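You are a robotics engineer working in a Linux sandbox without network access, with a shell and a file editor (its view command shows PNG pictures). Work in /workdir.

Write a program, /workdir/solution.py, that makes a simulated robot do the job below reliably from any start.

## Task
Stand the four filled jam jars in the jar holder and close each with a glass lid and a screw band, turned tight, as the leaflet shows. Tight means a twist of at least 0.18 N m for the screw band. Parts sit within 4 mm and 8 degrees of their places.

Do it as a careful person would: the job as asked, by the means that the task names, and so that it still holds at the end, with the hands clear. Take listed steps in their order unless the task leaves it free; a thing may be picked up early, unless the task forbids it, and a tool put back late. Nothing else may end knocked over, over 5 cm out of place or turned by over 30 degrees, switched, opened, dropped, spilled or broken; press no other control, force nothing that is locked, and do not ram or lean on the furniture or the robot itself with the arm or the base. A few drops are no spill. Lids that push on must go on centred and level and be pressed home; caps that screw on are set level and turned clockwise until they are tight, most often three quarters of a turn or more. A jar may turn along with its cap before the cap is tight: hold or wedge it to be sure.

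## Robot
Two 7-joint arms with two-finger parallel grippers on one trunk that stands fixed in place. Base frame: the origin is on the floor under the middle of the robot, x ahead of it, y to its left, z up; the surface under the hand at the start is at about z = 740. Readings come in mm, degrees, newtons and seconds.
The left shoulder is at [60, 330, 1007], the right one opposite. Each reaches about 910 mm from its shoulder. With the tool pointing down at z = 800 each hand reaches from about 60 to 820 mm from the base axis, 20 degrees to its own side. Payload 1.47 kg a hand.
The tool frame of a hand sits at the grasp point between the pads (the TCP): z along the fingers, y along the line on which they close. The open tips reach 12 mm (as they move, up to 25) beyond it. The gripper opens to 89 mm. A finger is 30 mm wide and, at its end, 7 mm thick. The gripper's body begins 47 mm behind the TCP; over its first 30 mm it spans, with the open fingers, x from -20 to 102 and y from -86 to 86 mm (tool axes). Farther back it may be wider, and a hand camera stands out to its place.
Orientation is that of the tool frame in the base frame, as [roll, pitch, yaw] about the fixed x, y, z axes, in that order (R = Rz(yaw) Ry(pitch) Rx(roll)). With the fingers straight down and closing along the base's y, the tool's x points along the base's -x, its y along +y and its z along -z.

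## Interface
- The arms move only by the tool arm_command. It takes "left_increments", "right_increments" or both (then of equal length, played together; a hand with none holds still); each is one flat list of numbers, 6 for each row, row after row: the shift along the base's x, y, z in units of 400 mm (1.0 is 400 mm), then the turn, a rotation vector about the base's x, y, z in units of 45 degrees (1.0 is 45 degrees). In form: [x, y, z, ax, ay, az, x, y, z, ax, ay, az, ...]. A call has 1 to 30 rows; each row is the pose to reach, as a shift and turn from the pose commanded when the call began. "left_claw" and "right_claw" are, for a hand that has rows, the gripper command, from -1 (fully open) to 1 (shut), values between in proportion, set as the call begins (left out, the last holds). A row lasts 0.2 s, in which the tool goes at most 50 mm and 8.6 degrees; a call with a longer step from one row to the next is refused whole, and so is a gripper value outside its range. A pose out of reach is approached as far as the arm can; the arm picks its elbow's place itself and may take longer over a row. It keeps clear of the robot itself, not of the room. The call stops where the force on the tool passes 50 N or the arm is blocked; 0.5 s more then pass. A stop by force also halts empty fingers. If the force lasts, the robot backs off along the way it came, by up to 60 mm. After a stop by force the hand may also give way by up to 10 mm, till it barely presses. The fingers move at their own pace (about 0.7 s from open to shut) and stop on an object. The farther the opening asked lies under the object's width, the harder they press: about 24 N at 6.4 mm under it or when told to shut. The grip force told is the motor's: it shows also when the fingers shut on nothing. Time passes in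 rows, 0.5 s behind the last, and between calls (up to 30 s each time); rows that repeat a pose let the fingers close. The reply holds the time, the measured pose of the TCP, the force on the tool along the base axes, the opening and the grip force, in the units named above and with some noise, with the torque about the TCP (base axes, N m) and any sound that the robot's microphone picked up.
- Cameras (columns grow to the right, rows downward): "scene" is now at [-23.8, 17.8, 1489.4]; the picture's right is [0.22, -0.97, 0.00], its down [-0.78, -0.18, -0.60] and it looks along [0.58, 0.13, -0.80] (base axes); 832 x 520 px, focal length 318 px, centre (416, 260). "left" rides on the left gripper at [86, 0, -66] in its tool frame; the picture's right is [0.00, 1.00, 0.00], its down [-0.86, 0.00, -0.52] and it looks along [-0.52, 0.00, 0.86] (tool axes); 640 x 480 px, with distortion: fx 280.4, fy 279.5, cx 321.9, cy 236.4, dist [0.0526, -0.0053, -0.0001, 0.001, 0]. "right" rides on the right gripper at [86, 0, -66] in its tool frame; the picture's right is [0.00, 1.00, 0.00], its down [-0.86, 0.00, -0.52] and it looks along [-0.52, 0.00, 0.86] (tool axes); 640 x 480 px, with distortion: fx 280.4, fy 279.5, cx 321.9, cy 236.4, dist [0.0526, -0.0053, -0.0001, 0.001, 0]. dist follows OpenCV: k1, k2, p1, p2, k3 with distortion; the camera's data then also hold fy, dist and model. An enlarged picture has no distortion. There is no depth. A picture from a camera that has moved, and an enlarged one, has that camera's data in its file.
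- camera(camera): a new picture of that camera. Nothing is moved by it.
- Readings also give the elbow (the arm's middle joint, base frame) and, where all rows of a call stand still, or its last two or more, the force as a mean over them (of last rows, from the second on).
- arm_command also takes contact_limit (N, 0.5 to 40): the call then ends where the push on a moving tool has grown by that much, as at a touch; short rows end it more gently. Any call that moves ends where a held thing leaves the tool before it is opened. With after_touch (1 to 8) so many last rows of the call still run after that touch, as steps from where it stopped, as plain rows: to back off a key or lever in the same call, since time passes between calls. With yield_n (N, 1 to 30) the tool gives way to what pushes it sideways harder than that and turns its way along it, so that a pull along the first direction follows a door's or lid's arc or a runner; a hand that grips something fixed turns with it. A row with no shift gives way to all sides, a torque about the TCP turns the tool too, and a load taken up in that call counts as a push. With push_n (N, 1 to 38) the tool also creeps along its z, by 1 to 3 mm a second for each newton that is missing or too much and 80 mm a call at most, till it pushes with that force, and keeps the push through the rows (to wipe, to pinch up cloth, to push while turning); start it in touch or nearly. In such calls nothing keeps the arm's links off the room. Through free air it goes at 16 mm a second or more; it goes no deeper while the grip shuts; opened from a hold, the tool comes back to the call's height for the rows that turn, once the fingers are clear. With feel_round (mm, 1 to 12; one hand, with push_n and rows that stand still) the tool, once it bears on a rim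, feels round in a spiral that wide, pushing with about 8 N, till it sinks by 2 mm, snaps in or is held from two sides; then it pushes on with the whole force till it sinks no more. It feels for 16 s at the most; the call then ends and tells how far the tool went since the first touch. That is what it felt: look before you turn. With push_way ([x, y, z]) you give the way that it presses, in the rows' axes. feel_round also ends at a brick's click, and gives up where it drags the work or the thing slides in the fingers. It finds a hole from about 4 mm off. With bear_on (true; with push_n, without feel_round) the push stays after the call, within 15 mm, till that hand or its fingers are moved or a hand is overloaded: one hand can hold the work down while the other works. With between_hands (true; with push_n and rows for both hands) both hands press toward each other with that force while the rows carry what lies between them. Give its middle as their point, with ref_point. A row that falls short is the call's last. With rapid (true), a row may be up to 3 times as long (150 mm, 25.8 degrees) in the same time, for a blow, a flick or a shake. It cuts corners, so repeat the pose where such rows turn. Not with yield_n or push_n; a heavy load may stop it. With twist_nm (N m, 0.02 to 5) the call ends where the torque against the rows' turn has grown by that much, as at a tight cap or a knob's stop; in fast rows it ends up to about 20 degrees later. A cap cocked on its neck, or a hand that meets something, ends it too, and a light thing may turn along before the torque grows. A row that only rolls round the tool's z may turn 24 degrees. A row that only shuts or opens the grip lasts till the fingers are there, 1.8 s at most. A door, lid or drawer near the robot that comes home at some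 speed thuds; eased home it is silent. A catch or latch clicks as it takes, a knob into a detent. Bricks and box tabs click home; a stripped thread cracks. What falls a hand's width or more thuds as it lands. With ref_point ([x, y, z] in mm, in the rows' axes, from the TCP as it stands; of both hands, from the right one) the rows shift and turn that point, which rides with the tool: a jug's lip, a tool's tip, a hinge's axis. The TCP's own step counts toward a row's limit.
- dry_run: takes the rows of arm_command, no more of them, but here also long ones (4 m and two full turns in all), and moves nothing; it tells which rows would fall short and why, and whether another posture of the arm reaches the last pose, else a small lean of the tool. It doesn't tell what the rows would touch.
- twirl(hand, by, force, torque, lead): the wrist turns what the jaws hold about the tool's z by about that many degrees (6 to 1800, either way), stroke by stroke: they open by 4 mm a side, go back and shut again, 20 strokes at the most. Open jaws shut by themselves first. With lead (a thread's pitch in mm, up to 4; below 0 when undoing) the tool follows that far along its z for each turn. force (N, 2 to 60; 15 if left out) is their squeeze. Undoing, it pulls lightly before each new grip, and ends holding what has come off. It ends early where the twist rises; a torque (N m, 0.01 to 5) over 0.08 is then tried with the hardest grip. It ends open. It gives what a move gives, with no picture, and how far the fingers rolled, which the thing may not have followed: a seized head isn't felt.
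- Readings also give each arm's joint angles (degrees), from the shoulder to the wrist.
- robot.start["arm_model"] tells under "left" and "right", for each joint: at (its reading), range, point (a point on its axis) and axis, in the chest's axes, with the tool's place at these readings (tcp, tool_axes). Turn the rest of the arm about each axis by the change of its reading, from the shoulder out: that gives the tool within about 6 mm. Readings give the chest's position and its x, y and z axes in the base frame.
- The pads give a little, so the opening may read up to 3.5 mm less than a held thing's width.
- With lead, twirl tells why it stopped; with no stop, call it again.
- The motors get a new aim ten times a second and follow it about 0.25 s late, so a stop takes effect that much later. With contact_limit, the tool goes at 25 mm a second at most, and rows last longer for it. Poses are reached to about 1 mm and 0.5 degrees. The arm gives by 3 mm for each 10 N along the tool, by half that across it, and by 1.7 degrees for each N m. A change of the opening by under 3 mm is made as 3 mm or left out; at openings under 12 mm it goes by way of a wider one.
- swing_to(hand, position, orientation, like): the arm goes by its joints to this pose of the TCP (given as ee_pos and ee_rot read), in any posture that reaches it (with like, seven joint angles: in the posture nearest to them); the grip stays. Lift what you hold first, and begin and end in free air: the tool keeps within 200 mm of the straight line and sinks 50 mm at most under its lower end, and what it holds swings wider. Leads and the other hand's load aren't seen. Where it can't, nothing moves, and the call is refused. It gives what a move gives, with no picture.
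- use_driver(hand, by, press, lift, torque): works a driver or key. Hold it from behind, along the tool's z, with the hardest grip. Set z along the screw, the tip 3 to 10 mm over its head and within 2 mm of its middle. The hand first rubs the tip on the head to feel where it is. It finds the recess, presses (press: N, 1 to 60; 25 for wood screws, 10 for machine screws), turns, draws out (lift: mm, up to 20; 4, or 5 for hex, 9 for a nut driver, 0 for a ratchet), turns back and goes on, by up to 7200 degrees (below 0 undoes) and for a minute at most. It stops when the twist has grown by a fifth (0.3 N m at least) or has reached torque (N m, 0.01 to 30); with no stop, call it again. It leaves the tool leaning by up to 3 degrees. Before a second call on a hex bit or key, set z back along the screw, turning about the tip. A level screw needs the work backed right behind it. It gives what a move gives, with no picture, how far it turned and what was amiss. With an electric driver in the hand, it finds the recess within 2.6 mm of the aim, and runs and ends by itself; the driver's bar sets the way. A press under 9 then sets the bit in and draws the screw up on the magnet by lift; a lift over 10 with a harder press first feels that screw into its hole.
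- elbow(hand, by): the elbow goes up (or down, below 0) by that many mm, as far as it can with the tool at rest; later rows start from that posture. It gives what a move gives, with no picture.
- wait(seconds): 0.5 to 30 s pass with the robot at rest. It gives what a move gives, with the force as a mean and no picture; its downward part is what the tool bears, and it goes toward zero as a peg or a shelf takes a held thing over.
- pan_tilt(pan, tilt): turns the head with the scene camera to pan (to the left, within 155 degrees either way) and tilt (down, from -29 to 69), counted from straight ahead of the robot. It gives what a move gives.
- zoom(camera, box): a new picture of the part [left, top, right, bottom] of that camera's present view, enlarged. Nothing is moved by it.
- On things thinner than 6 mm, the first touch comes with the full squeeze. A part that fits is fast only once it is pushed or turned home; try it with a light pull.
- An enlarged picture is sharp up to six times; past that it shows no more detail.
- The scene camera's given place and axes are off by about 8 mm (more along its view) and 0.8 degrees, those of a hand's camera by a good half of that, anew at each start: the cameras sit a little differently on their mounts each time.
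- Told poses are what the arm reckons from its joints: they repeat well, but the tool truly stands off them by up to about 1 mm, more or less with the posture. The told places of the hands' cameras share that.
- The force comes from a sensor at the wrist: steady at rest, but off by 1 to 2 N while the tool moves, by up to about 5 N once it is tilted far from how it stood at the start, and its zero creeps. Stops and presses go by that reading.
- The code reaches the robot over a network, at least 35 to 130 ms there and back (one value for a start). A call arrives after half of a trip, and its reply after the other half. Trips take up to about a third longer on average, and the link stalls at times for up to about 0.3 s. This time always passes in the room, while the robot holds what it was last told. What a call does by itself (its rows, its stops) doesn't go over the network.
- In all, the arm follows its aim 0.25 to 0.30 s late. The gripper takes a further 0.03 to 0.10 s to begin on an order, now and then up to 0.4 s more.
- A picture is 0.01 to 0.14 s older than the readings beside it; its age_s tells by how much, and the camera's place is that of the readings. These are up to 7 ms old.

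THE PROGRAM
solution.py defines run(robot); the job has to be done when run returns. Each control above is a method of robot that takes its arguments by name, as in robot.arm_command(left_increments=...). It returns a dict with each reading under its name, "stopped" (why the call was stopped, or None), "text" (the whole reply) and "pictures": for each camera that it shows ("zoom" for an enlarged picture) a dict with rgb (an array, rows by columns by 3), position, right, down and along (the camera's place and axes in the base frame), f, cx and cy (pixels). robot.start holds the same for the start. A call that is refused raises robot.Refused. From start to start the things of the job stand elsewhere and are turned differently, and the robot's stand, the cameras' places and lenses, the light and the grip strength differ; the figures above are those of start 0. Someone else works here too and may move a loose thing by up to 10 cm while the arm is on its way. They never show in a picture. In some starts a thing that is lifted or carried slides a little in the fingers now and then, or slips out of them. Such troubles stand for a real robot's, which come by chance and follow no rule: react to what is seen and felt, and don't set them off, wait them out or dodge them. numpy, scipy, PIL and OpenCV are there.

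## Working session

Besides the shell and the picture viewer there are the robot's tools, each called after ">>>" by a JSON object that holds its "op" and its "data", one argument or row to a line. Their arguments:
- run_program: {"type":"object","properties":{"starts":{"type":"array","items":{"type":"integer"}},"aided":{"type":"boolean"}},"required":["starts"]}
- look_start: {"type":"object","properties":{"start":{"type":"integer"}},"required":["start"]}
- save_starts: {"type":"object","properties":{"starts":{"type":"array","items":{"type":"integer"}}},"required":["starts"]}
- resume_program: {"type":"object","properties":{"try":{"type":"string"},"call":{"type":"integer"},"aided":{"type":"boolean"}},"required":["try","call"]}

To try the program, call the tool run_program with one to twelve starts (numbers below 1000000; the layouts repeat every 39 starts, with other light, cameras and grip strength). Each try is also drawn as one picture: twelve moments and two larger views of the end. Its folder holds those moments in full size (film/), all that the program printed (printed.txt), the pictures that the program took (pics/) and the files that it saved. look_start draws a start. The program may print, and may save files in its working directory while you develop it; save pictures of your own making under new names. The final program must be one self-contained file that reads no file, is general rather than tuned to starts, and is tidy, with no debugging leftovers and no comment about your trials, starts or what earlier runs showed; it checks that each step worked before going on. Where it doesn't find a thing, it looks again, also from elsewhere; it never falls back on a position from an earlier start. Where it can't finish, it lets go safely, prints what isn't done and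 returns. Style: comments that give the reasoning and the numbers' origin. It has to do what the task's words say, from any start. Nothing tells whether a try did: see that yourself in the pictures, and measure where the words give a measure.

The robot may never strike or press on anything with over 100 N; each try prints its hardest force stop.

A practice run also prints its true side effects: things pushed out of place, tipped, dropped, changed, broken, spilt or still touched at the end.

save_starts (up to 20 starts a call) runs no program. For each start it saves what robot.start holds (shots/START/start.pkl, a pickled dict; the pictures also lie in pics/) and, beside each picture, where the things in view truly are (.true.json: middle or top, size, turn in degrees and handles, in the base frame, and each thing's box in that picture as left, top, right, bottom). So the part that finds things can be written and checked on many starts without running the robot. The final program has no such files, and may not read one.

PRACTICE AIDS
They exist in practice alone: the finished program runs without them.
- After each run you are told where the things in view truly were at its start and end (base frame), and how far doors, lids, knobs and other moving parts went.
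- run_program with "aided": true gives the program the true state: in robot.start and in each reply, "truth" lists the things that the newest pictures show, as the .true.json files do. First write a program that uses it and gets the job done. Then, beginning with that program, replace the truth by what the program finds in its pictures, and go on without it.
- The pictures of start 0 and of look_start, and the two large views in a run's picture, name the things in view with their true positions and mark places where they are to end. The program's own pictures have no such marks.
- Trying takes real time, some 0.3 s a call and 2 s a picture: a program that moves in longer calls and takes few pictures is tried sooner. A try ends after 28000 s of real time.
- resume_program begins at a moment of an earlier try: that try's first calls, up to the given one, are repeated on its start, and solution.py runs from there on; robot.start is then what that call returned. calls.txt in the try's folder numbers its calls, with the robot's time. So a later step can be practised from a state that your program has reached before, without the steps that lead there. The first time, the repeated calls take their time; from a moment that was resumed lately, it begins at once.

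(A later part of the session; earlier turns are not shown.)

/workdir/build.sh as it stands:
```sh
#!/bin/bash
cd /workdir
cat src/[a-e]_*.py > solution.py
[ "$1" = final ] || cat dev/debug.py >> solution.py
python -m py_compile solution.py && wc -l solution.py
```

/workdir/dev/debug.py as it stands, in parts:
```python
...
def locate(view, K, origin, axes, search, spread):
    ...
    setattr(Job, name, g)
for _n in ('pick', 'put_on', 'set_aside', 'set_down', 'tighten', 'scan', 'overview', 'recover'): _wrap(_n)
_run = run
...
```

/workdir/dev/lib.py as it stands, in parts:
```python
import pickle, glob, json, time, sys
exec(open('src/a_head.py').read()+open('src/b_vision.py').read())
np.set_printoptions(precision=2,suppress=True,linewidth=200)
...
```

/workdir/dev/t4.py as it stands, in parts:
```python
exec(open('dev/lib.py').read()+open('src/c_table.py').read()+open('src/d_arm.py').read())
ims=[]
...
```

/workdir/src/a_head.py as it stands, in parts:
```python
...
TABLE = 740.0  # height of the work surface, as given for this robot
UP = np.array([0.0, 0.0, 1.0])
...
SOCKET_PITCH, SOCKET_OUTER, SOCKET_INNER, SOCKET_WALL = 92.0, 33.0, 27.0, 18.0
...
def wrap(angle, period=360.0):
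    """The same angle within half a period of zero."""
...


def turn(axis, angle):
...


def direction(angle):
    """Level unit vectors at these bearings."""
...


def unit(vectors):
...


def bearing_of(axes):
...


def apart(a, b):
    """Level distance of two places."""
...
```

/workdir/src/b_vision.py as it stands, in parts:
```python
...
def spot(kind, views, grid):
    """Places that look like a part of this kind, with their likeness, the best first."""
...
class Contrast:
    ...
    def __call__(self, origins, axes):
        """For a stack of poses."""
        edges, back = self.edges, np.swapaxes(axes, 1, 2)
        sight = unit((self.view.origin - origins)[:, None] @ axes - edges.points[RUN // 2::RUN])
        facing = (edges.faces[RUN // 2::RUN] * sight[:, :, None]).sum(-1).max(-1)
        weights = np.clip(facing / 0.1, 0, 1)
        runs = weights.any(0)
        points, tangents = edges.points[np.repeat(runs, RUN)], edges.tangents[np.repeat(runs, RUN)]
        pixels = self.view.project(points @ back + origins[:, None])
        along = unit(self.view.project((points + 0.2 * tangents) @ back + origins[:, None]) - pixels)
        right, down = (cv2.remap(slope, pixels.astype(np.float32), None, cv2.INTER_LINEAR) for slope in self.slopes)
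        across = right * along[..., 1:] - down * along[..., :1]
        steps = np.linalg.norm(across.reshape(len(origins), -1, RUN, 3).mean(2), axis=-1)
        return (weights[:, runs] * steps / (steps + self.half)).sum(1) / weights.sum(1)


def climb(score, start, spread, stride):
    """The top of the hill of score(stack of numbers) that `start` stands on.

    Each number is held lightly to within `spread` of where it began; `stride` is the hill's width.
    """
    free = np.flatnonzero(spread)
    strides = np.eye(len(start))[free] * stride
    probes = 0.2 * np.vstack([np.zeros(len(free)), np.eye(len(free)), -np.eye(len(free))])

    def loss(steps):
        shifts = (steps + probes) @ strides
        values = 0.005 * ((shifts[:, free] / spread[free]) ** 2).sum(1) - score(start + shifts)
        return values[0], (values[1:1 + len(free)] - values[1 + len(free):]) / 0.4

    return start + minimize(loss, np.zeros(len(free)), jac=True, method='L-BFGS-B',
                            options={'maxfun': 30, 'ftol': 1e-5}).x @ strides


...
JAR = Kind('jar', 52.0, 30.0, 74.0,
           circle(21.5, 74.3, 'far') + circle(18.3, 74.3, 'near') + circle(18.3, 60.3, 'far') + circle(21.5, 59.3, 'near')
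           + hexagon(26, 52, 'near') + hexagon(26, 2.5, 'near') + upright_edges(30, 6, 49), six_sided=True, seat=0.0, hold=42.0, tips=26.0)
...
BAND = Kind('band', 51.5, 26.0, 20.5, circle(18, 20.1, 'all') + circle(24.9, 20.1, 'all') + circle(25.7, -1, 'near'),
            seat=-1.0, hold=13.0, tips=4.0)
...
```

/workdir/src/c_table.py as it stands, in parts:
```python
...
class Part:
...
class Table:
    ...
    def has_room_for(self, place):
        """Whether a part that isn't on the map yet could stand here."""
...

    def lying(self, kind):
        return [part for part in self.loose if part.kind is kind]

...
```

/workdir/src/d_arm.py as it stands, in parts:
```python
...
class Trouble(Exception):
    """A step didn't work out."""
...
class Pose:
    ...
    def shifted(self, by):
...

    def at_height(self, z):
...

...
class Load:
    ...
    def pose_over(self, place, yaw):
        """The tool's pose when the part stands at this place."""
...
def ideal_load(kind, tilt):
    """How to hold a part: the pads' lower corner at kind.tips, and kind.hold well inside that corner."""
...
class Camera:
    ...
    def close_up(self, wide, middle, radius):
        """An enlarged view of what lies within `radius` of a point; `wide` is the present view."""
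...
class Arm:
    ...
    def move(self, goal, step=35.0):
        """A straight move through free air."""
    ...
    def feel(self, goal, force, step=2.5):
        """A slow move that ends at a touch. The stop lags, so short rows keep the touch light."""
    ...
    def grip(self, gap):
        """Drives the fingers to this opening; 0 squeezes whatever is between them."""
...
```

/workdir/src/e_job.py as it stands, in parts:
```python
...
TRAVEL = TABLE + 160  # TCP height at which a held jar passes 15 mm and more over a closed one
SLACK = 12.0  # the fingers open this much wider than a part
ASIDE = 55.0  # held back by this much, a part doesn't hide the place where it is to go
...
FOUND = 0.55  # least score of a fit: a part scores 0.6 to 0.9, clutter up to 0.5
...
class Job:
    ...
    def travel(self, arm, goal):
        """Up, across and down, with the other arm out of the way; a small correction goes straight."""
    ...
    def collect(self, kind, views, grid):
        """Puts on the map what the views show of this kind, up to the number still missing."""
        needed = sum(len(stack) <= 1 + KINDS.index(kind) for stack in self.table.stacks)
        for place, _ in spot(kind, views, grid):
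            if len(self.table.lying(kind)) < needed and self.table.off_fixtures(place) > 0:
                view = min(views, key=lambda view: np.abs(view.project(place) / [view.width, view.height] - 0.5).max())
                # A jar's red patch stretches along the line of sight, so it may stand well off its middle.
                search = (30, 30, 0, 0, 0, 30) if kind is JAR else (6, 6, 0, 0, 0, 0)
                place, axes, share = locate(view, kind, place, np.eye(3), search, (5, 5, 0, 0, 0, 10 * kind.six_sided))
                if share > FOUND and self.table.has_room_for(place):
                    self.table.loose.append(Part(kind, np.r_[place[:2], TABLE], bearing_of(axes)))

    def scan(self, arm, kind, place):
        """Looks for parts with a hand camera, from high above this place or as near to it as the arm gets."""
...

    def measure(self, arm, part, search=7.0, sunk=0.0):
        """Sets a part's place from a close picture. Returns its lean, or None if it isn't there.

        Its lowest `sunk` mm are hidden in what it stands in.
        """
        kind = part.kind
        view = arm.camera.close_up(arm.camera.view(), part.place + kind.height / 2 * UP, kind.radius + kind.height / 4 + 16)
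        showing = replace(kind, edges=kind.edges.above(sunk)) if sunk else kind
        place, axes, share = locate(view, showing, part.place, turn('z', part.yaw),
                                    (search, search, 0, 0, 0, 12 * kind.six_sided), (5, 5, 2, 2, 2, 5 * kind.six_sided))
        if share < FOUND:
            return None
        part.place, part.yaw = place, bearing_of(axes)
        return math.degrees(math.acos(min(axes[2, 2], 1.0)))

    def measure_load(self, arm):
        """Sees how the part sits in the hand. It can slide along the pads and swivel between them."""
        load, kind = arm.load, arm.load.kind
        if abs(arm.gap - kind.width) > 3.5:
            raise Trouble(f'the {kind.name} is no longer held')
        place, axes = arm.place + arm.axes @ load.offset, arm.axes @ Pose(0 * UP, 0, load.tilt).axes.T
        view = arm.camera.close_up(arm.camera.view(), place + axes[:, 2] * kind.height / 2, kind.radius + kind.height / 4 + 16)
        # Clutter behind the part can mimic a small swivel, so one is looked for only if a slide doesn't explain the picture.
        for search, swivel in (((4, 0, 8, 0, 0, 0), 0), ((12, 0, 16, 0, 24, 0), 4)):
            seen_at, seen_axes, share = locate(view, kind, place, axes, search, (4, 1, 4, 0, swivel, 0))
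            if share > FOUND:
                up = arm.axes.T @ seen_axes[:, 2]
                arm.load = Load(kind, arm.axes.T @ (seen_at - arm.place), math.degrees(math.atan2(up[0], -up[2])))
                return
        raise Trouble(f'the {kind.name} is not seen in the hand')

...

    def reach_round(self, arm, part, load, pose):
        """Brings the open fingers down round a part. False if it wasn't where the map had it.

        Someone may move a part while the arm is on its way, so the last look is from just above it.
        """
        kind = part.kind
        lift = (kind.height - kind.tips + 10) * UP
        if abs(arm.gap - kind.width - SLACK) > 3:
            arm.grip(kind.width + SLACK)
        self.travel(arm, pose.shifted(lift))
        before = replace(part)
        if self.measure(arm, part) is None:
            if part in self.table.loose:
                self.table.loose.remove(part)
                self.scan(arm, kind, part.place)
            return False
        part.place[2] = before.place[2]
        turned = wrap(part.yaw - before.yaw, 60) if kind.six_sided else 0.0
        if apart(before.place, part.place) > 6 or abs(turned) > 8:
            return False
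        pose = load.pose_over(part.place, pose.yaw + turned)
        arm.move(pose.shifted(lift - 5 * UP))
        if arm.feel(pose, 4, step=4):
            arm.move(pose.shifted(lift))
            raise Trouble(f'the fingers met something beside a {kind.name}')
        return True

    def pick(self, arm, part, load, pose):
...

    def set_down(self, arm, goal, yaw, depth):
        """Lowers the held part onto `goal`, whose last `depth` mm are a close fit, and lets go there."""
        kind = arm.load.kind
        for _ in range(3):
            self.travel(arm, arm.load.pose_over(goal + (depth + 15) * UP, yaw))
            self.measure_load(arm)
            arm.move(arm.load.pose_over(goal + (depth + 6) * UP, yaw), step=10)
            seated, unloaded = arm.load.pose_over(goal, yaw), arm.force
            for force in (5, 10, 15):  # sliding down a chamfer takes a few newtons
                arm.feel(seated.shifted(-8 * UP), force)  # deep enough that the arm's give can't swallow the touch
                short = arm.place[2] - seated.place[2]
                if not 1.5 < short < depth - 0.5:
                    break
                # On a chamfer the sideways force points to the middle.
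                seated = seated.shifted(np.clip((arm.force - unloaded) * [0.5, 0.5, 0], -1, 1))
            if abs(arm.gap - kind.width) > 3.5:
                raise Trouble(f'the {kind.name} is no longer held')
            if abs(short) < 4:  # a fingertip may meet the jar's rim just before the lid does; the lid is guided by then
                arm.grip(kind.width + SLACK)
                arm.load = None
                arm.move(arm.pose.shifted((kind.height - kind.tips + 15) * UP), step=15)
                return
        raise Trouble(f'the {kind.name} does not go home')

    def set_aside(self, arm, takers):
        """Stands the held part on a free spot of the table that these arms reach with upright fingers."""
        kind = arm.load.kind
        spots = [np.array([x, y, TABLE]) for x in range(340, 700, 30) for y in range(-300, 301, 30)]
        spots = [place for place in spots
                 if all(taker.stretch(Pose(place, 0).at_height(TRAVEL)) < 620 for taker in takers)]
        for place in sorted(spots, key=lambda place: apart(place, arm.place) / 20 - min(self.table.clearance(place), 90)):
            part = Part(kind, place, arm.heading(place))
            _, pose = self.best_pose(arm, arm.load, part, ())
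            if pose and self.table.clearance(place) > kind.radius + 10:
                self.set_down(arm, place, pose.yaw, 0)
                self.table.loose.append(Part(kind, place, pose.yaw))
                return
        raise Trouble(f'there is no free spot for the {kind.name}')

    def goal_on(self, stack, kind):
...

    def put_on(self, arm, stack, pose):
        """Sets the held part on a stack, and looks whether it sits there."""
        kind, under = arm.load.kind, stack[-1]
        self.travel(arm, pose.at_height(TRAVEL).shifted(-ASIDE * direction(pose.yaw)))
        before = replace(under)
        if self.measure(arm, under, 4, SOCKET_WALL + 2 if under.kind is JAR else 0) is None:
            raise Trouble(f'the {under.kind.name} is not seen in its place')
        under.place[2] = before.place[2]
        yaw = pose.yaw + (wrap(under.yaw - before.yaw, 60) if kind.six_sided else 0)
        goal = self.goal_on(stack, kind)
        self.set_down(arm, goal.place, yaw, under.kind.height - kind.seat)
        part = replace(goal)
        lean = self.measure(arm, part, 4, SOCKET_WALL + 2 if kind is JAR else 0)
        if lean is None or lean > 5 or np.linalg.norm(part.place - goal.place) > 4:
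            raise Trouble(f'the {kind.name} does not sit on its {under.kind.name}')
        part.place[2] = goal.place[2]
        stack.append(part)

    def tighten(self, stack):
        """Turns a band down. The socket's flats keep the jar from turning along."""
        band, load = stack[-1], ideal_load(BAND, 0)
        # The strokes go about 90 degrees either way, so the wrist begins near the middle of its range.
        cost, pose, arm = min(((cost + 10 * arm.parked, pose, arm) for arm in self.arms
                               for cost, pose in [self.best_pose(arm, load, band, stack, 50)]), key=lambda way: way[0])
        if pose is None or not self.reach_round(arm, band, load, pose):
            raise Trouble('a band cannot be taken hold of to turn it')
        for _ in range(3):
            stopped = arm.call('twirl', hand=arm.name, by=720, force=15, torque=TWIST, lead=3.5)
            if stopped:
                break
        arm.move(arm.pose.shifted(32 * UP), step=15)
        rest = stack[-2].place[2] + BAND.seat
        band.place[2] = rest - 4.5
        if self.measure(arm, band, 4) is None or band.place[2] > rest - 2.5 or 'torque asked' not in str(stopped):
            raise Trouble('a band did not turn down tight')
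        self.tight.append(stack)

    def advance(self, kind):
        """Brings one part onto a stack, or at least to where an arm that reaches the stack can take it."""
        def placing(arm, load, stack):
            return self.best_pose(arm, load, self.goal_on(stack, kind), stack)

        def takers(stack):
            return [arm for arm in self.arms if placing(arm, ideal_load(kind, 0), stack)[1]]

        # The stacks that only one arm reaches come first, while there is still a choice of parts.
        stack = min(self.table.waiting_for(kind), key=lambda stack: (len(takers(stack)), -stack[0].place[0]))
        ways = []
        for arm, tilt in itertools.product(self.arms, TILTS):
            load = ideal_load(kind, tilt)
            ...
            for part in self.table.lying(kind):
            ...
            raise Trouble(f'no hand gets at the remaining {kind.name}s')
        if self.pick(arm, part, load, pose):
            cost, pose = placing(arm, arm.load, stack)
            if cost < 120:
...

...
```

```bash
cd /workdir && python - <<'EOF'
import re
p='src/b_vision.py'; s=open(p).read()
s=s.replace("""        runs = weights.any(0)
        points,""","""        runs = weights.any(0)
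        if not runs.any():
            return np.zeros(len(origins))
        points,""")
s=s.replace("""        return (weights[:, runs] * steps / (steps + self.half)).sum(1) / weights.sum(1)""",
"""        return (weights[:, runs] * steps / (steps + self.half)).sum(1) / np.maximum(weights.sum(1), 1)""")
s=s.replace("""    return start + minimize(loss, np.zeros(len(free)), jac=True, method='L-BFGS-B',
                            options""","""    return start + minimize(loss, np.zeros(len(free)), jac=True, method='L-BFGS-B', bounds=[(-12, 12)] * len(free),
                            options""")
open(p,'w').write(s)
p='src/e_job.py'; s=open(p).read()
a=s.index("    def measure(self, arm, part"); b=s.index("    def measure_load")
s=s[:a]+'''    def measure(self, arm, part, search=7.0, level=True):
        """Sets a part's place from a close picture. Returns its lean, or None if it isn't there.

        Where it is known to stand level at a known height, the fit is surer for being told so.
        """
        kind, middle = part.kind, part.kind.height / 2
        view = arm.camera.close_up(arm.camera.view(), part.place + middle * UP, kind.radius + kind.height / 4 + 16)
        if kind is JAR and part.place[2] > TABLE + 5:  # the socket hides its foot
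            kind = replace(kind, edges=kind.edges.above(SOCKET_WALL + 2))
        place, axes, score = locate(view, kind, part.place, turn('z', part.yaw),
                                    (search, search, 0, 0, 0, 12 * kind.six_sided),
                                    (5, 5, *((0.7, 0, 0) if level else (2, 3, 3)), 5 * kind.six_sided))
        if score < FOUND:
            return None
        place = place + middle * (axes[:, 2] - UP)
        part.place, part.yaw = np.r_[place[:2], part.place[2] if level else place[2]], bearing_of(axes)
        return math.degrees(math.acos(min(axes[2, 2], 1.0)))

'''+s[b:]
s=s.replace("""        part.place[2] = before.place[2]
        turned""","""        turned""")
a=s.index("    def set_down("); b=s.index("    def set_aside")
s=s[:a]+'''    def set_down(self, arm, goal, yaw, depth):
        """Lowers the held part onto `goal`, whose last `depth` mm are a close fit, and lets go if it gets there."""
        kind = arm.load.kind
        self.travel(arm, arm.load.pose_over(goal + (depth + 15) * UP, yaw))
        self.measure_load(arm)
        arm.move(arm.load.pose_over(goal + (depth + 6) * UP, yaw), step=10)
        seated = arm.load.pose_over(goal, yaw)
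        for force in (5, 10, 15):  # sliding down a chamfer takes a few newtons
            arm.feel(seated.shifted(-8 * UP), force)  # deep enough that the arm's give can't swallow the touch
            short = arm.place[2] - seated.place[2]
            if not 2.5 < short < depth - 1:  # home, or flat on the rim, where force is no help
                break
        if abs(arm.gap - kind.width) > 3.5:
            raise Trouble(f'the {kind.name} is no longer held')
        if abs(short) > 4.5:  # a fingertip may meet the jar's rim just before the lid does; the lid is guided by then
            return False
        arm.grip(kind.width + SLACK)
        arm.load = None
        arm.move(arm.pose.shifted((kind.height - kind.tips + 15) * UP), step=15)
        return True

'''+s[b:]
s=s.replace("""                self.set_down(arm, place, pose.yaw, 0)
                self.table.loose.append(Part(kind, place, pose.yaw))
                return
""","""                if self.set_down(arm, place, pose.yaw, 0):
                    self.table.loose.append(Part(kind, place, pose.yaw))
                    return
""")
a=s.index("    def put_on("); b=s.index("    def tighten")
s=s[:a]+'''    def put_on(self, arm, stack, pose):
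        """Sets the held part on a stack, and looks whether it sits there. If it sits askew, it is lifted off again."""
        load, kind, under = arm.load, arm.load.kind, stack[-1]
        for _ in range(4):
            self.travel(arm, pose.at_height(TRAVEL).shifted(-ASIDE * direction(pose.yaw)))
            before = replace(under)
            if self.measure(arm, under, 4) is None:
                raise Trouble(f'the {under.kind.name} is not seen in its place')
            if kind.six_sided:
                pose = replace(pose, yaw=pose.yaw + wrap(under.yaw - before.yaw, 60))
            goal = self.goal_on(stack, kind)
            if self.set_down(arm, goal.place, pose.yaw, under.kind.height - kind.seat):
                part = replace(goal)
                lean = self.measure(arm, part, 6, level=False)
                if lean is None:
                    raise Trouble(f'the {kind.name} is not seen on its {under.kind.name}')
                if lean < 5 and np.linalg.norm(part.place - goal.place) < 4:
                    part.place[2] = goal.place[2]
                    stack.append(part)
                    return
                load = ideal_load(kind, load.tilt)
                self.take(arm, part, load, load.pose_over(part.place, pose.yaw))
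        raise Trouble(f'the {kind.name} does not go home')

'''+s[b:]
a=s.index("    def reach_round("); b=s.index("    def set_down")
s=s[:a]+'''    def hover(self, arm, part, load, pose):
        """Brings the open fingers over a part. Returns the pose that holds it, or None if the map was wrong.

        Someone may move a part while the arm is on its way, so the last look is from just above it.
        """
        kind = part.kind
        if abs(arm.gap - kind.width - SLACK) > 3:
            arm.grip(kind.width + SLACK)
        self.travel(arm, pose.shifted((kind.height - kind.tips + 10) * UP))
        before = replace(part)
        if self.measure(arm, part) is None:
            if part in self.table.loose:
                self.table.loose.remove(part)
                self.scan(arm, kind, part.place)
            return None
        turned = wrap(part.yaw - before.yaw, 60) if kind.six_sided else 0.0
        if apart(before.place, part.place) > 6 or abs(turned) > 8:
            return None
        return load.pose_over(part.place, pose.yaw + turned)

    def reach_round(self, arm, kind, pose):
        """Lowers the open fingers round a part, ready to stop at a touch."""
        above = pose.shifted((kind.height - kind.tips + 5) * UP)
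        arm.move(above)
        if arm.feel(pose, 4, step=4):
            arm.move(above)
            raise Trouble(f'the fingers met something beside a {kind.name}')

    def take(self, arm, part, load, pose):
        """Grips the part under the open fingers and lifts it."""
        self.reach_round(arm, part.kind, pose)
        arm.grip(0)
        if abs(arm.gap - part.kind.width) > 3:  # the pads' give and a band's flutes stay within this
            arm.grip(part.kind.width + SLACK)
            raise Trouble(f'the fingers did not close on the {part.kind.name}')
        if part in self.table.loose:
            self.table.loose.remove(part)
        offset = arm.axes.T @ (part.place - arm.place)
        arm.load = replace(load, offset=offset * [1, 0, 1])  # closing centres it between the pads
        arm.move(arm.pose.at_height(TRAVEL), step=25)
        self.measure_load(arm)

'''+s[b:]
s=s.replace("""        if pose is None or not self.reach_round(arm, band, load, pose):
            raise Trouble('a band cannot be taken hold of to turn it')
""","""        pose = pose and self.hover(arm, band, load, pose)
        if pose is None:
            raise Trouble('a band cannot be taken hold of to turn it')
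        self.reach_round(arm, BAND, pose)
""")
s=s.replace("""        if self.measure(arm, band, 4) is None or band.place[2] > rest - 2.5 or""","""        if self.measure(arm, band, 4, level=False) is None or band.place[2] > rest - 1.2 or""")
s=s.replace("""        if self.pick(arm, part, load, pose):
            cost""","""        pose = self.hover(arm, part, load, pose)
        if pose:
            self.take(arm, part, load, pose)
            cost""")
s=s.replace("""                place, axes, share = locate(view, kind, place, np.eye(3), search, (5, 5, 0, 0, 0, 10 * kind.six_sided))
                if share > FOUND and self.table.has_room_for(place):""","""                place, axes, score = locate(view, kind, place, np.eye(3), search, (5, 5, 0, 0, 0, 10 * kind.six_sided))
                if score > FOUND and self.table.has_room_for(place) and not self.table.hides(place + kind.hold * UP, view):""")
s=s.replace("seen_at, seen_axes, share","seen_at, seen_axes, score").replace("if share > FOUND","if score > FOUND")
open(p,'w').write(s)
p='src/c_table.py'; s=open(p).read()
s=s.replace('''    def lying(self''','''    def hides(self, point, view):
        """Whether a stack stands in the line of sight: what seems to lie at that point is then a part of the stack."""
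        sight = point + np.arange(0, 200, 5)[:, None] * unit(view.origin - point)
        return any(apart(spot, stack[-1].place) < 15 and spot[2] < stack[-1].place[2] + stack[-1].kind.height
                   for stack in self.stacks for spot in sight)

    def lying(self''')
open(p,'w').write(s)
p='dev/debug.py'; s=open(p).read()
s=s.replace("('pick', 'put_on'","('hover', 'take', 'put_on'")
open(p,'w').write(s)
EOF
./build.sh; python dev/t9.py runs/019_start1* 
```

```text
1121 solution.py
jar 29 rel rms [1.83 0.72 0.68 0.68] max [4.42 1.56 1.26 1.16] abs rms [2.39 1.21 1.21 1.17]
lid 27 rel rms [1.44 1.32 1.34 1.16] max [2.65 2.43 2.49 2.27] abs rms [1.71 1.68 1.65 1.58]
```

>>> {"op": "run_program", "data": {
  "starts": [6,16,39,40,41,42,43,44,46,47,49,50],
  "aided": true
}}

```text
start 6: the program ran to its end; ended at 559 s after 368 calls; force stops 0; side effects: none; picture: runs/020_start6/film.png
truly, at the start (base frame, mm): filled jam jar middle [725.0, 110.0, 777.0], turned -133.0 degrees; glass jar lid middle [415.0, 16.0, 748.0], turned 23.0 degrees; filled jam jar middle [479.0, 243.0, 777.0], turned -89.0 degrees; glass jar lid middle [596.0, -134.0, 748.0], turned -173.0 degrees; filled jam jar middle [590.0, 228.0, 777.0], turned 178.0 degrees; glass jar lid middle [354.0, -77.0, 748.0], turned -167.0 degrees; filled jam jar middle [288.0, 255.0, 777.0], turned -22.0 degrees; glass jar lid middle [730.0, -51.0, 748.0], turned 169.0 degrees; screw band middle [436.0, -114.0, 750.0], turned -15.0 degrees; screw band middle [777.0, -314.0, 750.0], turned 151.0 degrees; screw band middle [505.0, -229.0, 750.0], turned -89.0 degrees; screw band middle [618.0, -244.0, 750.0], turned -86.0 degrees; sound rhubarb stick middle [537.0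, -342.0, 757.0], turned 3.0 degrees; blemished rhubarb stick middle [537.0, -396.0, 757.0], turned -2.0 degrees; sound rhubarb stick middle [537.0, -450.0, 757.0], turned 4.0 degrees; sound rhubarb stick middle [663.0, -342.0, 757.0], turned 0.0 degrees
truly, at the end (base frame, mm): filled jam jar middle [524.0, 81.0, 791.0], turned -151.0 degrees; glass jar lid middle [616.0, 82.0, 830.0], turned 52.0 degrees; filled jam jar middle [616.0, 81.0, 791.0], turned -92.0 degrees; glass jar lid middle [523.0, 82.0, 830.0], turned -152.0 degrees; filled jam jar middle [616.0, -11.0, 791.0], turned 149.0 degrees; glass jar lid middle [616.0, -12.0, 830.0], turned -127.0 degrees; filled jam jar middle [524.0, -11.0, 791.0], turned -90.0 degrees; glass jar lid middle [524.0, -11.0, 830.0], turned 166.0 degrees; screw band middle [616.0, 81.0, 827.0], turned -79.0 degrees; screw band middle [524.0, -11.0, 827.0], turned 83.0 degrees; screw band middle [616.0, -11.0, 827.0], turned 158.0 degrees; screw band middle [524.0, 81.0, 827.0], turned -127.0 degrees; sound rhubarb stick middle [537.0, -342.0, 757.0], turned 3.0 degrees; blemished rhubarb stick middle [537.0, -396.0, 757.0], turned -2.0 degrees; sound rhubarb stick middle [537.0, -450.0, 757.0], turned 4.0 degrees; sound rhubarb stick middle [537.0, -504.0, 757.0], turned -3.0 degrees
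4 of 4 jars are closed tight.

start 16: the program ran to its end; ended at 553 s after 380 calls; force stops 0; side effects: none; picture: runs/020_start16/film.png
truly, at the start (base frame, mm): filled jam jar middle [402.0, 250.0, 777.0], turned 128.0 degrees; glass jar lid middle [550.0, 148.0, 748.0], turned 157.0 degrees; filled jam jar middle [649.0, 292.0, 777.0], turned 5.0 degrees; glass jar lid middle [469.0, -173.0, 748.0], turned 89.0 degrees; filled jam jar middle [358.0, -7.0, 777.0], turned -34.0 degrees; glass jar lid middle [679.0, -142.0, 748.0], turned 53.0 degrees; filled jam jar middle [343.0, 108.0, 777.0], turned 162.0 degrees; glass jar lid middle [785.0, -218.0, 748.0], turned -9.0 degrees; screw band middle [695.0, -57.0, 750.0], turned -49.0 degrees; screw band middle [529.0, -293.0, 750.0], turned -156.0 degrees; screw band middle [689.0, -240.0, 750.0], turned -116.0 degrees; screw band middle [807.0, -348.0, 750.0], turned 93.0 degrees; sound rhubarb stick middle [537.0, -392.0, 757.0], turned 3.0 degrees
truly, at the end (base frame, mm): filled jam jar middle [616.0, 31.0, 791.0], turned 149.0 degrees; glass jar lid middle [616.0, 31.0, 830.0], turned 160.0 degrees; filled jam jar middle [616.0, -60.0, 791.0], turned 149.0 degrees; glass jar lid middle [615.0, -60.0, 830.0], turned 108.0 degrees; filled jam jar middle [523.0, 32.0, 791.0], turned 30.0 degrees; glass jar lid middle [524.0, -61.0, 830.0], turned 66.0 degrees; filled jam jar middle [524.0, -61.0, 791.0], turned 149.0 degrees; glass jar lid middle [523.0, 31.0, 830.0], turned 5.0 degrees; screw band middle [523.0, 32.0, 827.0], turned -106.0 degrees; screw band middle [616.0, -60.0, 827.0], turned 78.0 degrees; screw band middle [616.0, 31.0, 827.0], turned 134.0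 degrees; screw band middle [524.0, -61.0, 827.0], turned 21.0 degrees; sound rhubarb stick middle [537.0, -392.0, 757.0], turned 3.0 degrees; blemished rhubarb stick middle [537.0, -446.0, 757.0], turned -2.0 degrees; sound rhubarb stick middle [537.0, -500.0, 757.0], turned 4.0 degrees; sound rhubarb stick middle [663.0, -392.0, 757.0], turned 0.0 degrees
4 of 4 jars are closed tight.

start 39: the program ran to its end; ended at 564 s after 383 calls; force stops 0; side effects: none; picture: runs/020_start39/film.png
truly, at the start (base frame, mm): filled jam jar middle [396.0, 266.0, 777.0], turned -42.0 degrees; glass jar lid middle [501.0, -114.0, 748.0], turned -170.0 degrees; filled jam jar middle [494.0, 257.0, 777.0], turned -145.0 degrees; glass jar lid middle [327.0, 113.0, 748.0], turned 173.0 degrees; filled jam jar middle [676.0, 262.0, 777.0], turned 166.0 degrees; glass jar lid middle [440.0, -4.0, 748.0], turned -156.0 degrees; filled jam jar middle [584.0, 418.0, 777.0], turned 105.0 degrees; glass jar lid middle [699.0, 67.0, 748.0], turned -67.0 degrees; screw band middle [406.0, 119.0, 750.0], turned 128.0 degrees; screw band middle [586.0, -144.0, 750.0], turned -36.0 degrees; screw band middle [706.0, -206.0, 750.0], turned 105.0 degrees; screw band middle [697.0, -79.0, 750.0], turned 139.0 degrees; sound rhubarb stick middle [537.0, -292.0, 757.0], turned 3.0 degrees
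truly, at the end (base frame, mm): filled jam jar middle [524.0, 131.0, 791.0], turned -151.0 degrees; glass jar lid middle [615.0, 130.0, 830.0], turned -145.0 degrees; filled jam jar middle [524.0, 38.0, 791.0], turned -149.0 degrees; glass jar lid middle [524.0, 131.0, 830.0], turned -172.0 degrees; filled jam jar middle [616.0, 40.0, 791.0], turned 151.0 degrees; glass jar lid middle [616.0, 40.0, 830.0], turned -127.0 degrees; filled jam jar middle [616.0, 130.0, 791.0], turned 89.0 degrees; glass jar lid middle [524.0, 38.0, 830.0], turned -106.0 degrees; screw band middle [616.0, 130.0, 827.0], turned 25.0 degrees; screw band middle [616.0, 40.0, 827.0], turned -123.0 degrees; screw band middle [524.0, 38.0, 827.0], turned 67.0 degrees; screw band middle [524.0, 131.0, 827.0], turned 30.0 degrees; blemished rhubarb stick middle [537.0, -346.0, 757.0], turned -2.0 degrees; sound rhubarb stick middle [537.0, -400.0, 757.0], turned 3.0 degrees; sound rhubarb stick middle [537.0, -292.0, 757.0], turned 3.0 degrees; sound rhubarb stick middle [537.0, -454.0, 757.0], turned -3.0 degrees
4 of 4 jars are closed tight.

start 40: the program ran to its end; ended at 553 s after 373 calls; force stops 0; side effects: none; picture: runs/020_start40/film.png
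truly, at the start (base frame, mm): filled jam jar middle [425.0, 141.0, 777.0], turned 140.0 degrees; glass jar lid middle [564.0, -246.0, 748.0], turned -55.0 degrees; filled jam jar middle [633.0, 256.0, 777.0], turned -82.0 degrees; glass jar lid middle [651.0, -244.0, 748.0], turned -118.0 degrees; filled jam jar middle [666.0, 74.0, 777.0], turned 152.0 degrees; glass jar lid middle [424.0, -67.0, 748.0], turned -138.0 degrees; filled jam jar middle [484.0, 324.0, 777.0], turned 118.0 degrees; glass jar lid middle [718.0, -52.0, 748.0], turned -71.0 degrees; screw band middle [583.0, -342.0, 750.0], turned -40.0 degrees; screw band middle [315.0, -114.0, 750.0], turned 50.0 degrees; screw band middle [289.0, -257.0, 750.0], turned -178.0 degrees; screw band middle [808.0, -325.0, 750.0], turned -84.0 degrees; sound rhubarb stick middle [537.0, -604.0, 757.0], turned -3.0 degrees; sound rhubarb stick middle [537.0, -550.0, 757.0], turned 4.0 degrees; sound rhubarb stick middle [537.0, -658.0, 757.0], turned -1.0 degrees; blemished rhubarb stick middle [537.0, -496.0, 757.0], turned -2.0 degrees
truly, at the end (base frame, mm): filled jam jar middle [616.0, -111.0, 791.0], turned 151.0 degrees; glass jar lid middle [617.0, -111.0, 830.0], turned -26.0 degrees; filled jam jar middle [524.0, -18.0, 791.0], turned -151.0 degrees; glass jar lid middle [616.0, -20.0, 830.0], turned -97.0 degrees; filled jam jar middle [524.0, -111.0, 791.0], turned 88.0 degrees; glass jar lid middle [525.0, -111.0, 830.0], turned 179.0 degrees; filled jam jar middle [616.0, -19.0, 791.0], turned 28.0 degrees; glass jar lid middle [524.0, -18.0, 830.0], turned -60.0 degrees; screw band middle [616.0, -111.0, 827.0], turned -70.0 degrees; screw band middle [524.0, -111.0, 827.0], turned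 -31.0 degrees; screw band middle [616.0, -19.0, 827.0], turned 101.0 degrees; screw band middle [524.0, -18.0, 827.0], turned -145.0 degrees; sound rhubarb stick middle [537.0, -442.0, 757.0], turned 3.0 degrees; blemished rhubarb stick middle [537.0, -496.0, 757.0], turned -2.0 degrees; sound rhubarb stick middle [663.0, -442.0, 757.0], turned 0.0 degrees; sound rhubarb stick middle [537.0, -550.0, 757.0], turned 4.0 degrees
4 of 4 jars are closed tight.

start 41: the program ran to its end; ended at 545 s after 370 calls; force stops 0; side effects: none; picture: runs/020_start41/film.png
truly, at the start (base frame, mm): filled jam jar middle [337.0, 245.0, 777.0], turned -170.0 degrees; glass jar lid middle [394.0, -19.0, 748.0], turned 92.0 degrees; filled jam jar middle [507.0, 268.0, 777.0], turned 8.0 degrees; glass jar lid middle [728.0, 112.0, 748.0], turned -112.0 degrees; filled jam jar middle [641.0, 293.0, 777.0], turned -86.0 degrees; glass jar lid middle [565.0, -65.0, 748.0], turned -28.0 degrees; filled jam jar middle [699.0, 390.0, 777.0], turned 92.0 degrees; glass jar lid middle [398.0, 63.0, 748.0], turned 82.0 degrees; screw band middle [621.0, -142.0, 750.0], turned -169.0 degrees; screw band middle [471.0, -145.0, 750.0], turned -44.0 degrees; screw band middle [809.0, -158.0, 750.0], turned -10.0 degrees; screw band middle [723.0, -90.0, 750.0], turned 138.0 degrees; sound rhubarb stick middle [537.0, -292.0, 757.0], turned 3.0 degrees; blemished rhubarb stick middle [537.0, -346.0, 757.0], turned -2.0 degrees; sound rhubarb stick middle [663.0, -292.0, 757.0], turned 0.0 degrees; sound rhubarb stick middle [537.0, -400.0, 757.0], turned 3.0 degrees
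truly, at the end (base frame, mm): filled jam jar middle [523.0, 131.0, 791.0], turned 90.0 degrees; glass jar lid middle [616.0, 131.0, 830.0], turned 100.0 degrees; filled jam jar middle [524.0, 39.0, 791.0], turned -90.0 degrees; glass jar lid middle [524.0, 131.0, 830.0], turned -101.0 degrees; filled jam jar middle [616.0, 131.0, 791.0], turned -92.0 degrees; glass jar lid middle [524.0, 40.0, 830.0], turned -7.0 degrees; filled jam jar middle [616.0, 39.0, 791.0], turned 90.0 degrees; glass jar lid middle [615.0, 39.0, 830.0], turned 107.0 degrees; screw band middle [616.0, 39.0, 827.0], turned 124.0 degrees; screw band middle [616.0, 131.0, 827.0], turned -119.0 degrees; screw band middle [523.0, 131.0, 827.0], turned -77.0 degrees; screw band middle [524.0, 39.0, 827.0], turned 44.0 degrees; blemished rhubarb stick middle [537.0, -346.0, 757.0], turned -2.0 degrees; sound rhubarb stick middle [537.0, -400.0, 757.0], turned 3.0 degrees; sound rhubarb stick middle [537.0, -292.0, 757.0], turned 3.0 degrees; sound rhubarb stick middle [537.0, -454.0, 757.0], turned -3.0 degrees
4 of 4 jars are closed tight.

start 42: the program ran to its end; ended at 597 s after 405 calls; force stops 0; side effects: none; picture: runs/020_start42/film.png
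truly, at the start (base frame, mm): filled jam jar middle [512.0, 244.0, 777.0], turned 18.0 degrees; glass jar lid middle [543.0, 146.0, 748.0], turned 45.0 degrees; filled jam jar middle [627.0, 214.0, 777.0], turned 6.0 degrees; glass jar lid middle [650.0, -243.0, 748.0], turned -4.0 degrees; filled jam jar middle [773.0, 23.0, 777.0], turned 61.0 degrees; glass jar lid middle [655.0, 130.0, 748.0], turned 46.0 degrees; filled jam jar middle [738.0, 259.0, 777.0], turned 62.0 degrees; glass jar lid middle [783.0, 140.0, 748.0], turned 55.0 degrees; screw band middle [574.0, -272.0, 750.0], turned -100.0 degrees; screw band middle [489.0, -27.0, 750.0], turned -127.0 degrees; screw band middle [775.0, -221.0, 750.0], turned -84.0 degrees; screw band middle [759.0, -127.0, 750.0], turned 55.0 degrees; sound rhubarb stick middle [587.0, -392.0, 757.0], turned 3.0 degrees; blemished rhubarb stick middle [587.0, -446.0, 757.0], turned -2.0 degrees; sound rhubarb stick middle [587.0, -500.0, 757.0], turned 4.0 degrees; sound rhubarb stick middle [713.0, -392.0, 757.0], turned 0.0 degrees
truly, at the end (base frame, mm): filled jam jar middle [666.0, -61.0, 791.0], turned -32.0 degrees; glass jar lid middle [666.0, -60.0, 830.0], turned 42.0 degrees; filled jam jar middle [574.0, 31.0, 791.0], turned 28.0 degrees; glass jar lid middle [574.0, -60.0, 830.0], turned 33.0 degrees; filled jam jar middle [574.0, -61.0, 791.0], turned 89.0 degrees; glass jar lid middle [665.0, 30.0, 830.0], turned 3.0 degrees; filled jam jar middle [665.0, 31.0, 791.0], turned -91.0 degrees; glass jar lid middle [574.0, 31.0, 830.0], turned 36.0 degrees; screw band middle [666.0, -61.0, 827.0], turned -153.0 degrees; screw band middle [665.0, 31.0, 827.0], turned 174.0 degrees; screw band middle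 [574.0, 31.0, 827.0], turned -173.0 degrees; screw band middle [574.0, -61.0, 827.0], turned -20.0 degrees; sound rhubarb stick middle [587.0, -392.0, 757.0], turned 3.0 degrees; blemished rhubarb stick middle [587.0, -446.0, 757.0], turned -2.0 degrees; sound rhubarb stick middle [587.0, -500.0, 757.0], turned 4.0 degrees; sound rhubarb stick middle [587.0, -554.0, 757.0], turned -3.0 degrees
Trying again: the right arm was stopped in row 5 (right hand): the held thing left the tool; the commanded pose is now the measured one.
4 of 4 jars are closed tight.

start 43: the program ran to its end; ended at 562 s after 375 calls; force stops 0; side effects: none; picture: runs/020_start43/film.png
truly, at the start (base frame, mm): filled jam jar middle [480.0, 123.0, 777.0], turned 118.0 degrees; glass jar lid middle [578.0, -235.0, 748.0], turned 49.0 degrees; filled jam jar middle [698.0, 182.0, 777.0], turned -35.0 degrees; glass jar lid middle [380.0, -6.0, 748.0], turned -50.0 degrees; filled jam jar middle [724.0, -153.0, 777.0], turned 77.0 degrees; glass jar lid middle [795.0, -407.0, 748.0], turned 21.0 degrees; filled jam jar middle [663.0, 272.0, 777.0], turned 4.0 degrees; glass jar lid middle [689.0, -291.0, 748.0], turned 163.0 degrees; screw band middle [417.0, -115.0, 750.0], turned -99.0 degrees; screw band middle [485.0, -247.0, 750.0], turned -23.0 degrees; screw band middle [290.0, -268.0, 750.0], turned -120.0 degrees; screw band middle [715.0, -14.0, 750.0], turned -165.0 degrees; sound rhubarb stick middle [537.0, -442.0, 757.0], turned 3.0 degrees
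truly, at the end (base frame, mm): filled jam jar middle [616.0, -111.0, 791.0], turned 148.0 degrees; glass jar lid middle [525.0, -19.0, 830.0], turned 73.0 degrees; filled jam jar middle [524.0, -18.0, 791.0], turned -32.0 degrees; glass jar lid middle [617.0, -18.0, 830.0], turned -83.0 degrees; filled jam jar middle [617.0, -19.0, 791.0], turned 29.0 degrees; glass jar lid middle [523.0, -112.0, 830.0], turned 50.0 degrees; filled jam jar middle [524.0, -112.0, 791.0], turned -30.0 degrees; glass jar lid middle [616.0, -111.0, 830.0], turned -151.0 degrees; screw band middle [617.0, -19.0, 827.0], turned 127.0 degrees; screw band middle [616.0, -111.0, 827.0], turned -101.0 degrees; screw band middle [524.0, -18.0, 827.0], turned 169.0 degrees; screw band middle [524.0, -112.0, 827.0], turned 121.0 degrees; sound rhubarb stick middle [537.0, -442.0, 757.0], turned 3.0 degrees; blemished rhubarb stick middle [537.0, -496.0, 757.0], turned -2.0 degrees; sound rhubarb stick middle [663.0, -442.0, 757.0], turned 0.0 degrees; sound rhubarb stick middle [537.0, -550.0, 757.0], turned 4.0 degrees
4 of 4 jars are closed tight.

start 44: the program ran to its end; ended at 559 s after 395 calls; force stops 0; side effects: none; picture: runs/020_start44/film.png
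truly, at the start (base frame, mm): filled jam jar middle [413.0, 166.0, 777.0], turned 11.0 degrees; glass jar lid middle [722.0, -102.0, 748.0], turned 130.0 degrees; filled jam jar middle [339.0, 307.0, 777.0], turned 43.0 degrees; glass jar lid middle [714.0, 71.0, 748.0], turned -34.0 degrees; filled jam jar middle [647.0, 186.0, 777.0], turned 137.0 degrees; glass jar lid middle [541.0, -189.0, 748.0], turned -53.0 degrees; filled jam jar middle [694.0, 363.0, 777.0], turned -120.0 degrees; glass jar lid middle [435.0, -119.0, 748.0], turned 53.0 degrees; screw band middle [352.0, -180.0, 750.0], turned 64.0 degrees; screw band middle [373.0, 41.0, 750.0], turned 149.0 degrees; screw band middle [710.0, -254.0, 750.0], turned -123.0 degrees; screw band middle [483.0, -292.0, 750.0], turned -121.0 degrees; sound rhubarb stick middle [537.0, -392.0, 757.0], turned 3.0 degrees; blemished rhubarb stick middle [537.0, -446.0, 757.0], turned -2.0 degrees; sound rhubarb stick middle [663.0, -392.0, 757.0], turned 0.0 degrees
truly, at the end (base frame, mm): filled jam jar middle [616.0, -62.0, 791.0], turned -30.0 degrees; glass jar lid middle [616.0, 31.0, 830.0], turned 175.0 degrees; filled jam jar middle [524.0, -62.0, 791.0], turned -30.0 degrees; glass jar lid middle [524.0, 30.0, 830.0], turned -43.0 degrees; filled jam jar middle [524.0, 31.0, 791.0], turned 88.0 degrees; glass jar lid middle [524.0, -63.0, 830.0], turned -3.0 degrees; filled jam jar middle [616.0, 30.0, 791.0], turned -90.0 degrees; glass jar lid middle [616.0, -61.0, 830.0], turned 84.0 degrees; screw band middle [524.0, -62.0, 827.0], turned -32.0 degrees; screw band middle [616.0, 30.0, 827.0], turned 121.0 degrees; screw band middle [616.0, -62.0, 827.0], turned 157.0 degrees; screw band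 middle [524.0, 31.0, 827.0], turned 168.0 degrees; sound rhubarb stick middle [537.0, -392.0, 757.0], turned 3.0 degrees; blemished rhubarb stick middle [537.0, -446.0, 757.0], turned -2.0 degrees; sound rhubarb stick middle [537.0, -500.0, 757.0], turned 3.0 degrees; sound rhubarb stick middle [663.0, -392.0, 757.0], turned 0.0 degrees
4 of 4 jars are closed tight.

start 46: the program ran to its end; ended at 553 s after 367 calls; force stops 0; side effects: none; picture: runs/020_start46/film.png
truly, at the start (base frame, mm): filled jam jar middle [624.0, 93.0, 777.0], turned 180.0 degrees; glass jar lid middle [396.0, -109.0, 748.0], turned 113.0 degrees; filled jam jar middle [393.0, 138.0, 777.0], turned 104.0 degrees; glass jar lid middle [476.0, 13.0, 748.0], turned -118.0 degrees; filled jam jar middle [779.0, -68.0, 777.0], turned 94.0 degrees; glass jar lid middle [470.0, -178.0, 748.0], turned 105.0 degrees; filled jam jar middle [573.0, 256.0, 777.0], turned 148.0 degrees; glass jar lid middle [789.0, -146.0, 748.0], turned 122.0 degrees; screw band middle [595.0, -282.0, 750.0], turned 177.0 degrees; screw band middle [715.0, -291.0, 750.0], turned 110.0 degrees; screw band middle [690.0, -201.0, 750.0], turned 142.0 degrees; screw band middle [803.0, -358.0, 750.0], turned 97.0 degrees
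truly, at the end (base frame, mm): filled jam jar middle [574.0, -19.0, 791.0], turned 148.0 degrees; glass jar lid middle [667.0, -111.0, 830.0], turned 130.0 degrees; filled jam jar middle [666.0, -111.0, 791.0], turned 149.0 degrees; glass jar lid middle [574.0, -18.0, 830.0], turned -146.0 degrees; filled jam jar middle [574.0, -111.0, 791.0], turned 89.0 degrees; glass jar lid middle [666.0, -20.0, 830.0], turned 70.0 degrees; filled jam jar middle [666.0, -20.0, 791.0], turned 91.0 degrees; glass jar lid middle [574.0, -111.0, 830.0], turned 130.0 degrees; screw band middle [666.0, -111.0, 827.0], turned 108.0 degrees; screw band middle [666.0, -20.0, 827.0], turned -8.0 degrees; screw band middle [574.0, -19.0, 827.0], turned 72.0 degrees; screw band middle [574.0, -111.0, 827.0], turned 3.0 degrees; sound rhubarb stick middle [587.0, -442.0, 757.0], turned 3.0 degrees; blemished rhubarb stick middle [587.0, -496.0, 757.0], turned -2.0 degrees; sound rhubarb stick middle [587.0, -550.0, 757.0], turned 3.0 degrees; sound rhubarb stick middle [713.0, -442.0, 757.0], turned 0.0 degrees
4 of 4 jars are closed tight.

start 47: the program ran to its end; ended at 497 s after 319 calls; force stops 0; side effects: none; picture: runs/020_start47/film.png
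truly, at the start (base frame, mm): filled jam jar middle [616.0, 230.0, 777.0], turned -78.0 degrees; glass jar lid middle [912.0, -244.0, 748.0], turned -115.0 degrees; filled jam jar middle [457.0, 141.0, 777.0], turned -81.0 degrees; glass jar lid middle [608.0, -197.0, 748.0], turned -147.0 degrees; filled jam jar middle [708.0, 176.0, 777.0], turned -98.0 degrees; glass jar lid middle [473.0, -124.0, 748.0], turned -13.0 degrees; filled jam jar middle [749.0, 333.0, 777.0], turned 22.0 degrees; glass jar lid middle [785.0, 5.0, 748.0], turned 151.0 degrees; screw band middle [436.0, -39.0, 750.0], turned -133.0 degrees; screw band middle [598.0, -278.0, 750.0], turned 62.0 degrees; screw band middle [487.0, -290.0, 750.0], turned 108.0 degrees; screw band middle [769.0, -176.0, 750.0], turned -70.0 degrees; sound rhubarb stick middle [587.0, -392.0, 757.0], turned 3.0 degrees
truly, at the end (base frame, mm): filled jam jar middle [667.0, -61.0, 791.0], turned -30.0 degrees; glass jar lid middle [912.0, -244.0, 748.0], turned -115.0 degrees; filled jam jar middle [365.0, 90.0, 766.0], turned -4.0 degrees; glass jar lid middle [665.0, 30.0, 830.0], turned 153.0 degrees; filled jam jar middle [574.0, 31.0, 791.0], turned -92.0 degrees; glass jar lid middle [667.0, -61.0, 830.0], turned 16.0 degrees; filled jam jar middle [665.0, 31.0, 791.0], turned -150.0 degrees; glass jar lid middle [573.0, 31.0, 830.0], turned 159.0 degrees; screw band middle [665.0, 31.0, 827.0], turned 130.0 degrees; screw band middle [574.0, 31.0, 827.0], turned -41.0 degrees; screw band middle [667.0, -61.0, 827.0], turned 58.0 degrees; screw band middle [769.0, -176.0, 750.0], turned -70.0 degrees; sound rhubarb stick middle [587.0, -392.0, 757.0], turned 3.0 degrees; blemished rhubarb stick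 middle [587.0, -446.0, 757.0], turned -2.0 degrees; sound rhubarb stick middle [587.0, -500.0, 757.0], turned 4.0 degrees; sound rhubarb stick middle [587.0, -554.0, 757.0], turned -3.0 degrees
Trying again: the right arm was stopped in row 5 (right hand): the held thing left the tool; the commanded pose is now the measured one.
3 of 4 jars are closed tight.

start 49: the program ran to its end; ended at 558 s after 368 calls; force stops 0; side effects: none; picture: runs/020_start49/film.png
truly, at the start (base frame, mm): filled jam jar middle [526.0, 345.0, 777.0], turned 117.0 degrees; glass jar lid middle [387.0, 84.0, 748.0], turned -112.0 degrees; filled jam jar middle [744.0, 447.0, 777.0], turned 167.0 degrees; glass jar lid middle [723.0, 17.0, 748.0], turned -159.0 degrees; filled jam jar middle [713.0, 179.0, 777.0], turned 109.0 degrees; glass jar lid middle [590.0, -85.0, 748.0], turned 0.0 degrees; filled jam jar middle [649.0, 295.0, 777.0], turned -106.0 degrees; glass jar lid middle [502.0, 247.0, 748.0], turned -20.0 degrees; screw band middle [513.0, -78.0, 750.0], turned -69.0 degrees; screw band middle [407.0, -130.0, 750.0], turned 89.0 degrees; screw band middle [543.0, -203.0, 750.0], turned -114.0 degrees; screw band middle [725.0, -187.0, 750.0], turned 85.0 degrees; sound rhubarb stick middle [537.0, -292.0, 757.0], turned 3.0 degrees; blemished rhubarb stick middle [537.0, -346.0, 757.0], turned -2.0 degrees; sound rhubarb stick middle [663.0, -292.0, 757.0], turned 0.0 degrees; sound rhubarb stick middle [663.0, -346.0, 757.0], turned 3.0 degrees
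truly, at the end (base frame, mm): filled jam jar middle [616.0, 131.0, 791.0], turned 89.0 degrees; glass jar lid middle [617.0, 132.0, 830.0], turned -112.0 degrees; filled jam jar middle [524.0, 131.0, 791.0], turned 91.0 degrees; glass jar lid middle [524.0, 39.0, 830.0], turned -151.0 degrees; filled jam jar middle [524.0, 39.0, 791.0], turned 30.0 degrees; glass jar lid middle [615.0, 38.0, 830.0], turned -4.0 degrees; filled jam jar middle [615.0, 39.0, 791.0], turned -149.0 degrees; glass jar lid middle [525.0, 130.0, 830.0], turned -32.0 degrees; screw band middle [615.0, 39.0, 827.0], turned -151.0 degrees; screw band middle [616.0, 131.0, 827.0], turned 54.0 degrees; screw band middle [524.0, 39.0, 827.0], turned -164.0 degrees; screw band middle [524.0, 131.0, 827.0], turned -45.0 degrees; blemished rhubarb stick middle [537.0, -346.0, 757.0], turned -2.0 degrees; sound rhubarb stick middle [537.0, -400.0, 757.0], turned 3.0 degrees; sound rhubarb stick middle [537.0, -292.0, 757.0], turned 3.0 degrees; sound rhubarb stick middle [537.0, -454.0, 757.0], turned -3.0 degrees
4 of 4 jars are closed tight.

start 50: the program ran to its end; ended at 565 s after 373 calls; force stops 0; side effects: none; picture: runs/020_start50/film.png
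truly, at the start (base frame, mm): filled jam jar middle [433.0, 129.0, 777.0], turned -29.0 degrees; glass jar lid middle [631.0, -95.0, 748.0], turned -179.0 degrees; filled jam jar middle [553.0, 316.0, 777.0], turned 94.0 degrees; glass jar lid middle [881.0, -241.0, 748.0], turned 32.0 degrees; filled jam jar middle [639.0, 190.0, 777.0], turned -78.0 degrees; glass jar lid middle [757.0, -134.0, 748.0], turned 13.0 degrees; filled jam jar middle [655.0, 393.0, 777.0], turned -46.0 degrees; glass jar lid middle [773.0, 33.0, 748.0], turned 122.0 degrees; screw band middle [380.0, -154.0, 750.0], turned -129.0 degrees; screw band middle [482.0, -109.0, 750.0], turned 104.0 degrees; screw band middle [665.0, -197.0, 750.0], turned 136.0 degrees; screw band middle [769.0, -227.0, 750.0], turned -3.0 degrees; sound rhubarb stick middle [587.0, -558.0, 757.0], turned -1.0 degrees; sound rhubarb stick middle [587.0, -504.0, 757.0], turned -3.0 degrees; sound rhubarb stick middle [587.0, -450.0, 757.0], turned 4.0 degrees; sound rhubarb stick middle [713.0, -558.0, 757.0], turned -3.0 degrees
truly, at the end (base frame, mm): filled jam jar middle [575.0, -11.0, 791.0], turned 30.0 degrees; glass jar lid middle [667.0, -12.0, 830.0], turned -146.0 degrees; filled jam jar middle [666.0, 81.0, 791.0], turned 88.0 degrees; glass jar lid middle [575.0, -10.0, 830.0], turned 57.0 degrees; filled jam jar middle [666.0, -11.0, 791.0], turned 88.0 degrees; glass jar lid middle [665.0, 81.0, 830.0], turned -16.0 degrees; filled jam jar middle [574.0, 81.0, 791.0], turned -89.0 degrees; glass jar lid middle [573.0, 82.0, 830.0], turned 120.0 degrees; screw band middle [666.0, 81.0, 827.0], turned 145.0 degrees; screw band middle [666.0, -11.0, 827.0], turned 44.0 degrees; screw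 band middle [574.0, 81.0, 827.0], turned 65.0 degrees; screw band middle [575.0, -11.0, 827.0], turned -51.0 degrees; sound rhubarb stick middle [587.0, -342.0, 757.0], turned 3.0 degrees; blemished rhubarb stick middle [587.0, -396.0, 757.0], turned -2.0 degrees; sound rhubarb stick middle [587.0, -450.0, 757.0], turned 4.0 degrees; sound rhubarb stick middle [587.0, -504.0, 757.0], turned -3.0 degrees
4 of 4 jars are closed tight.
```

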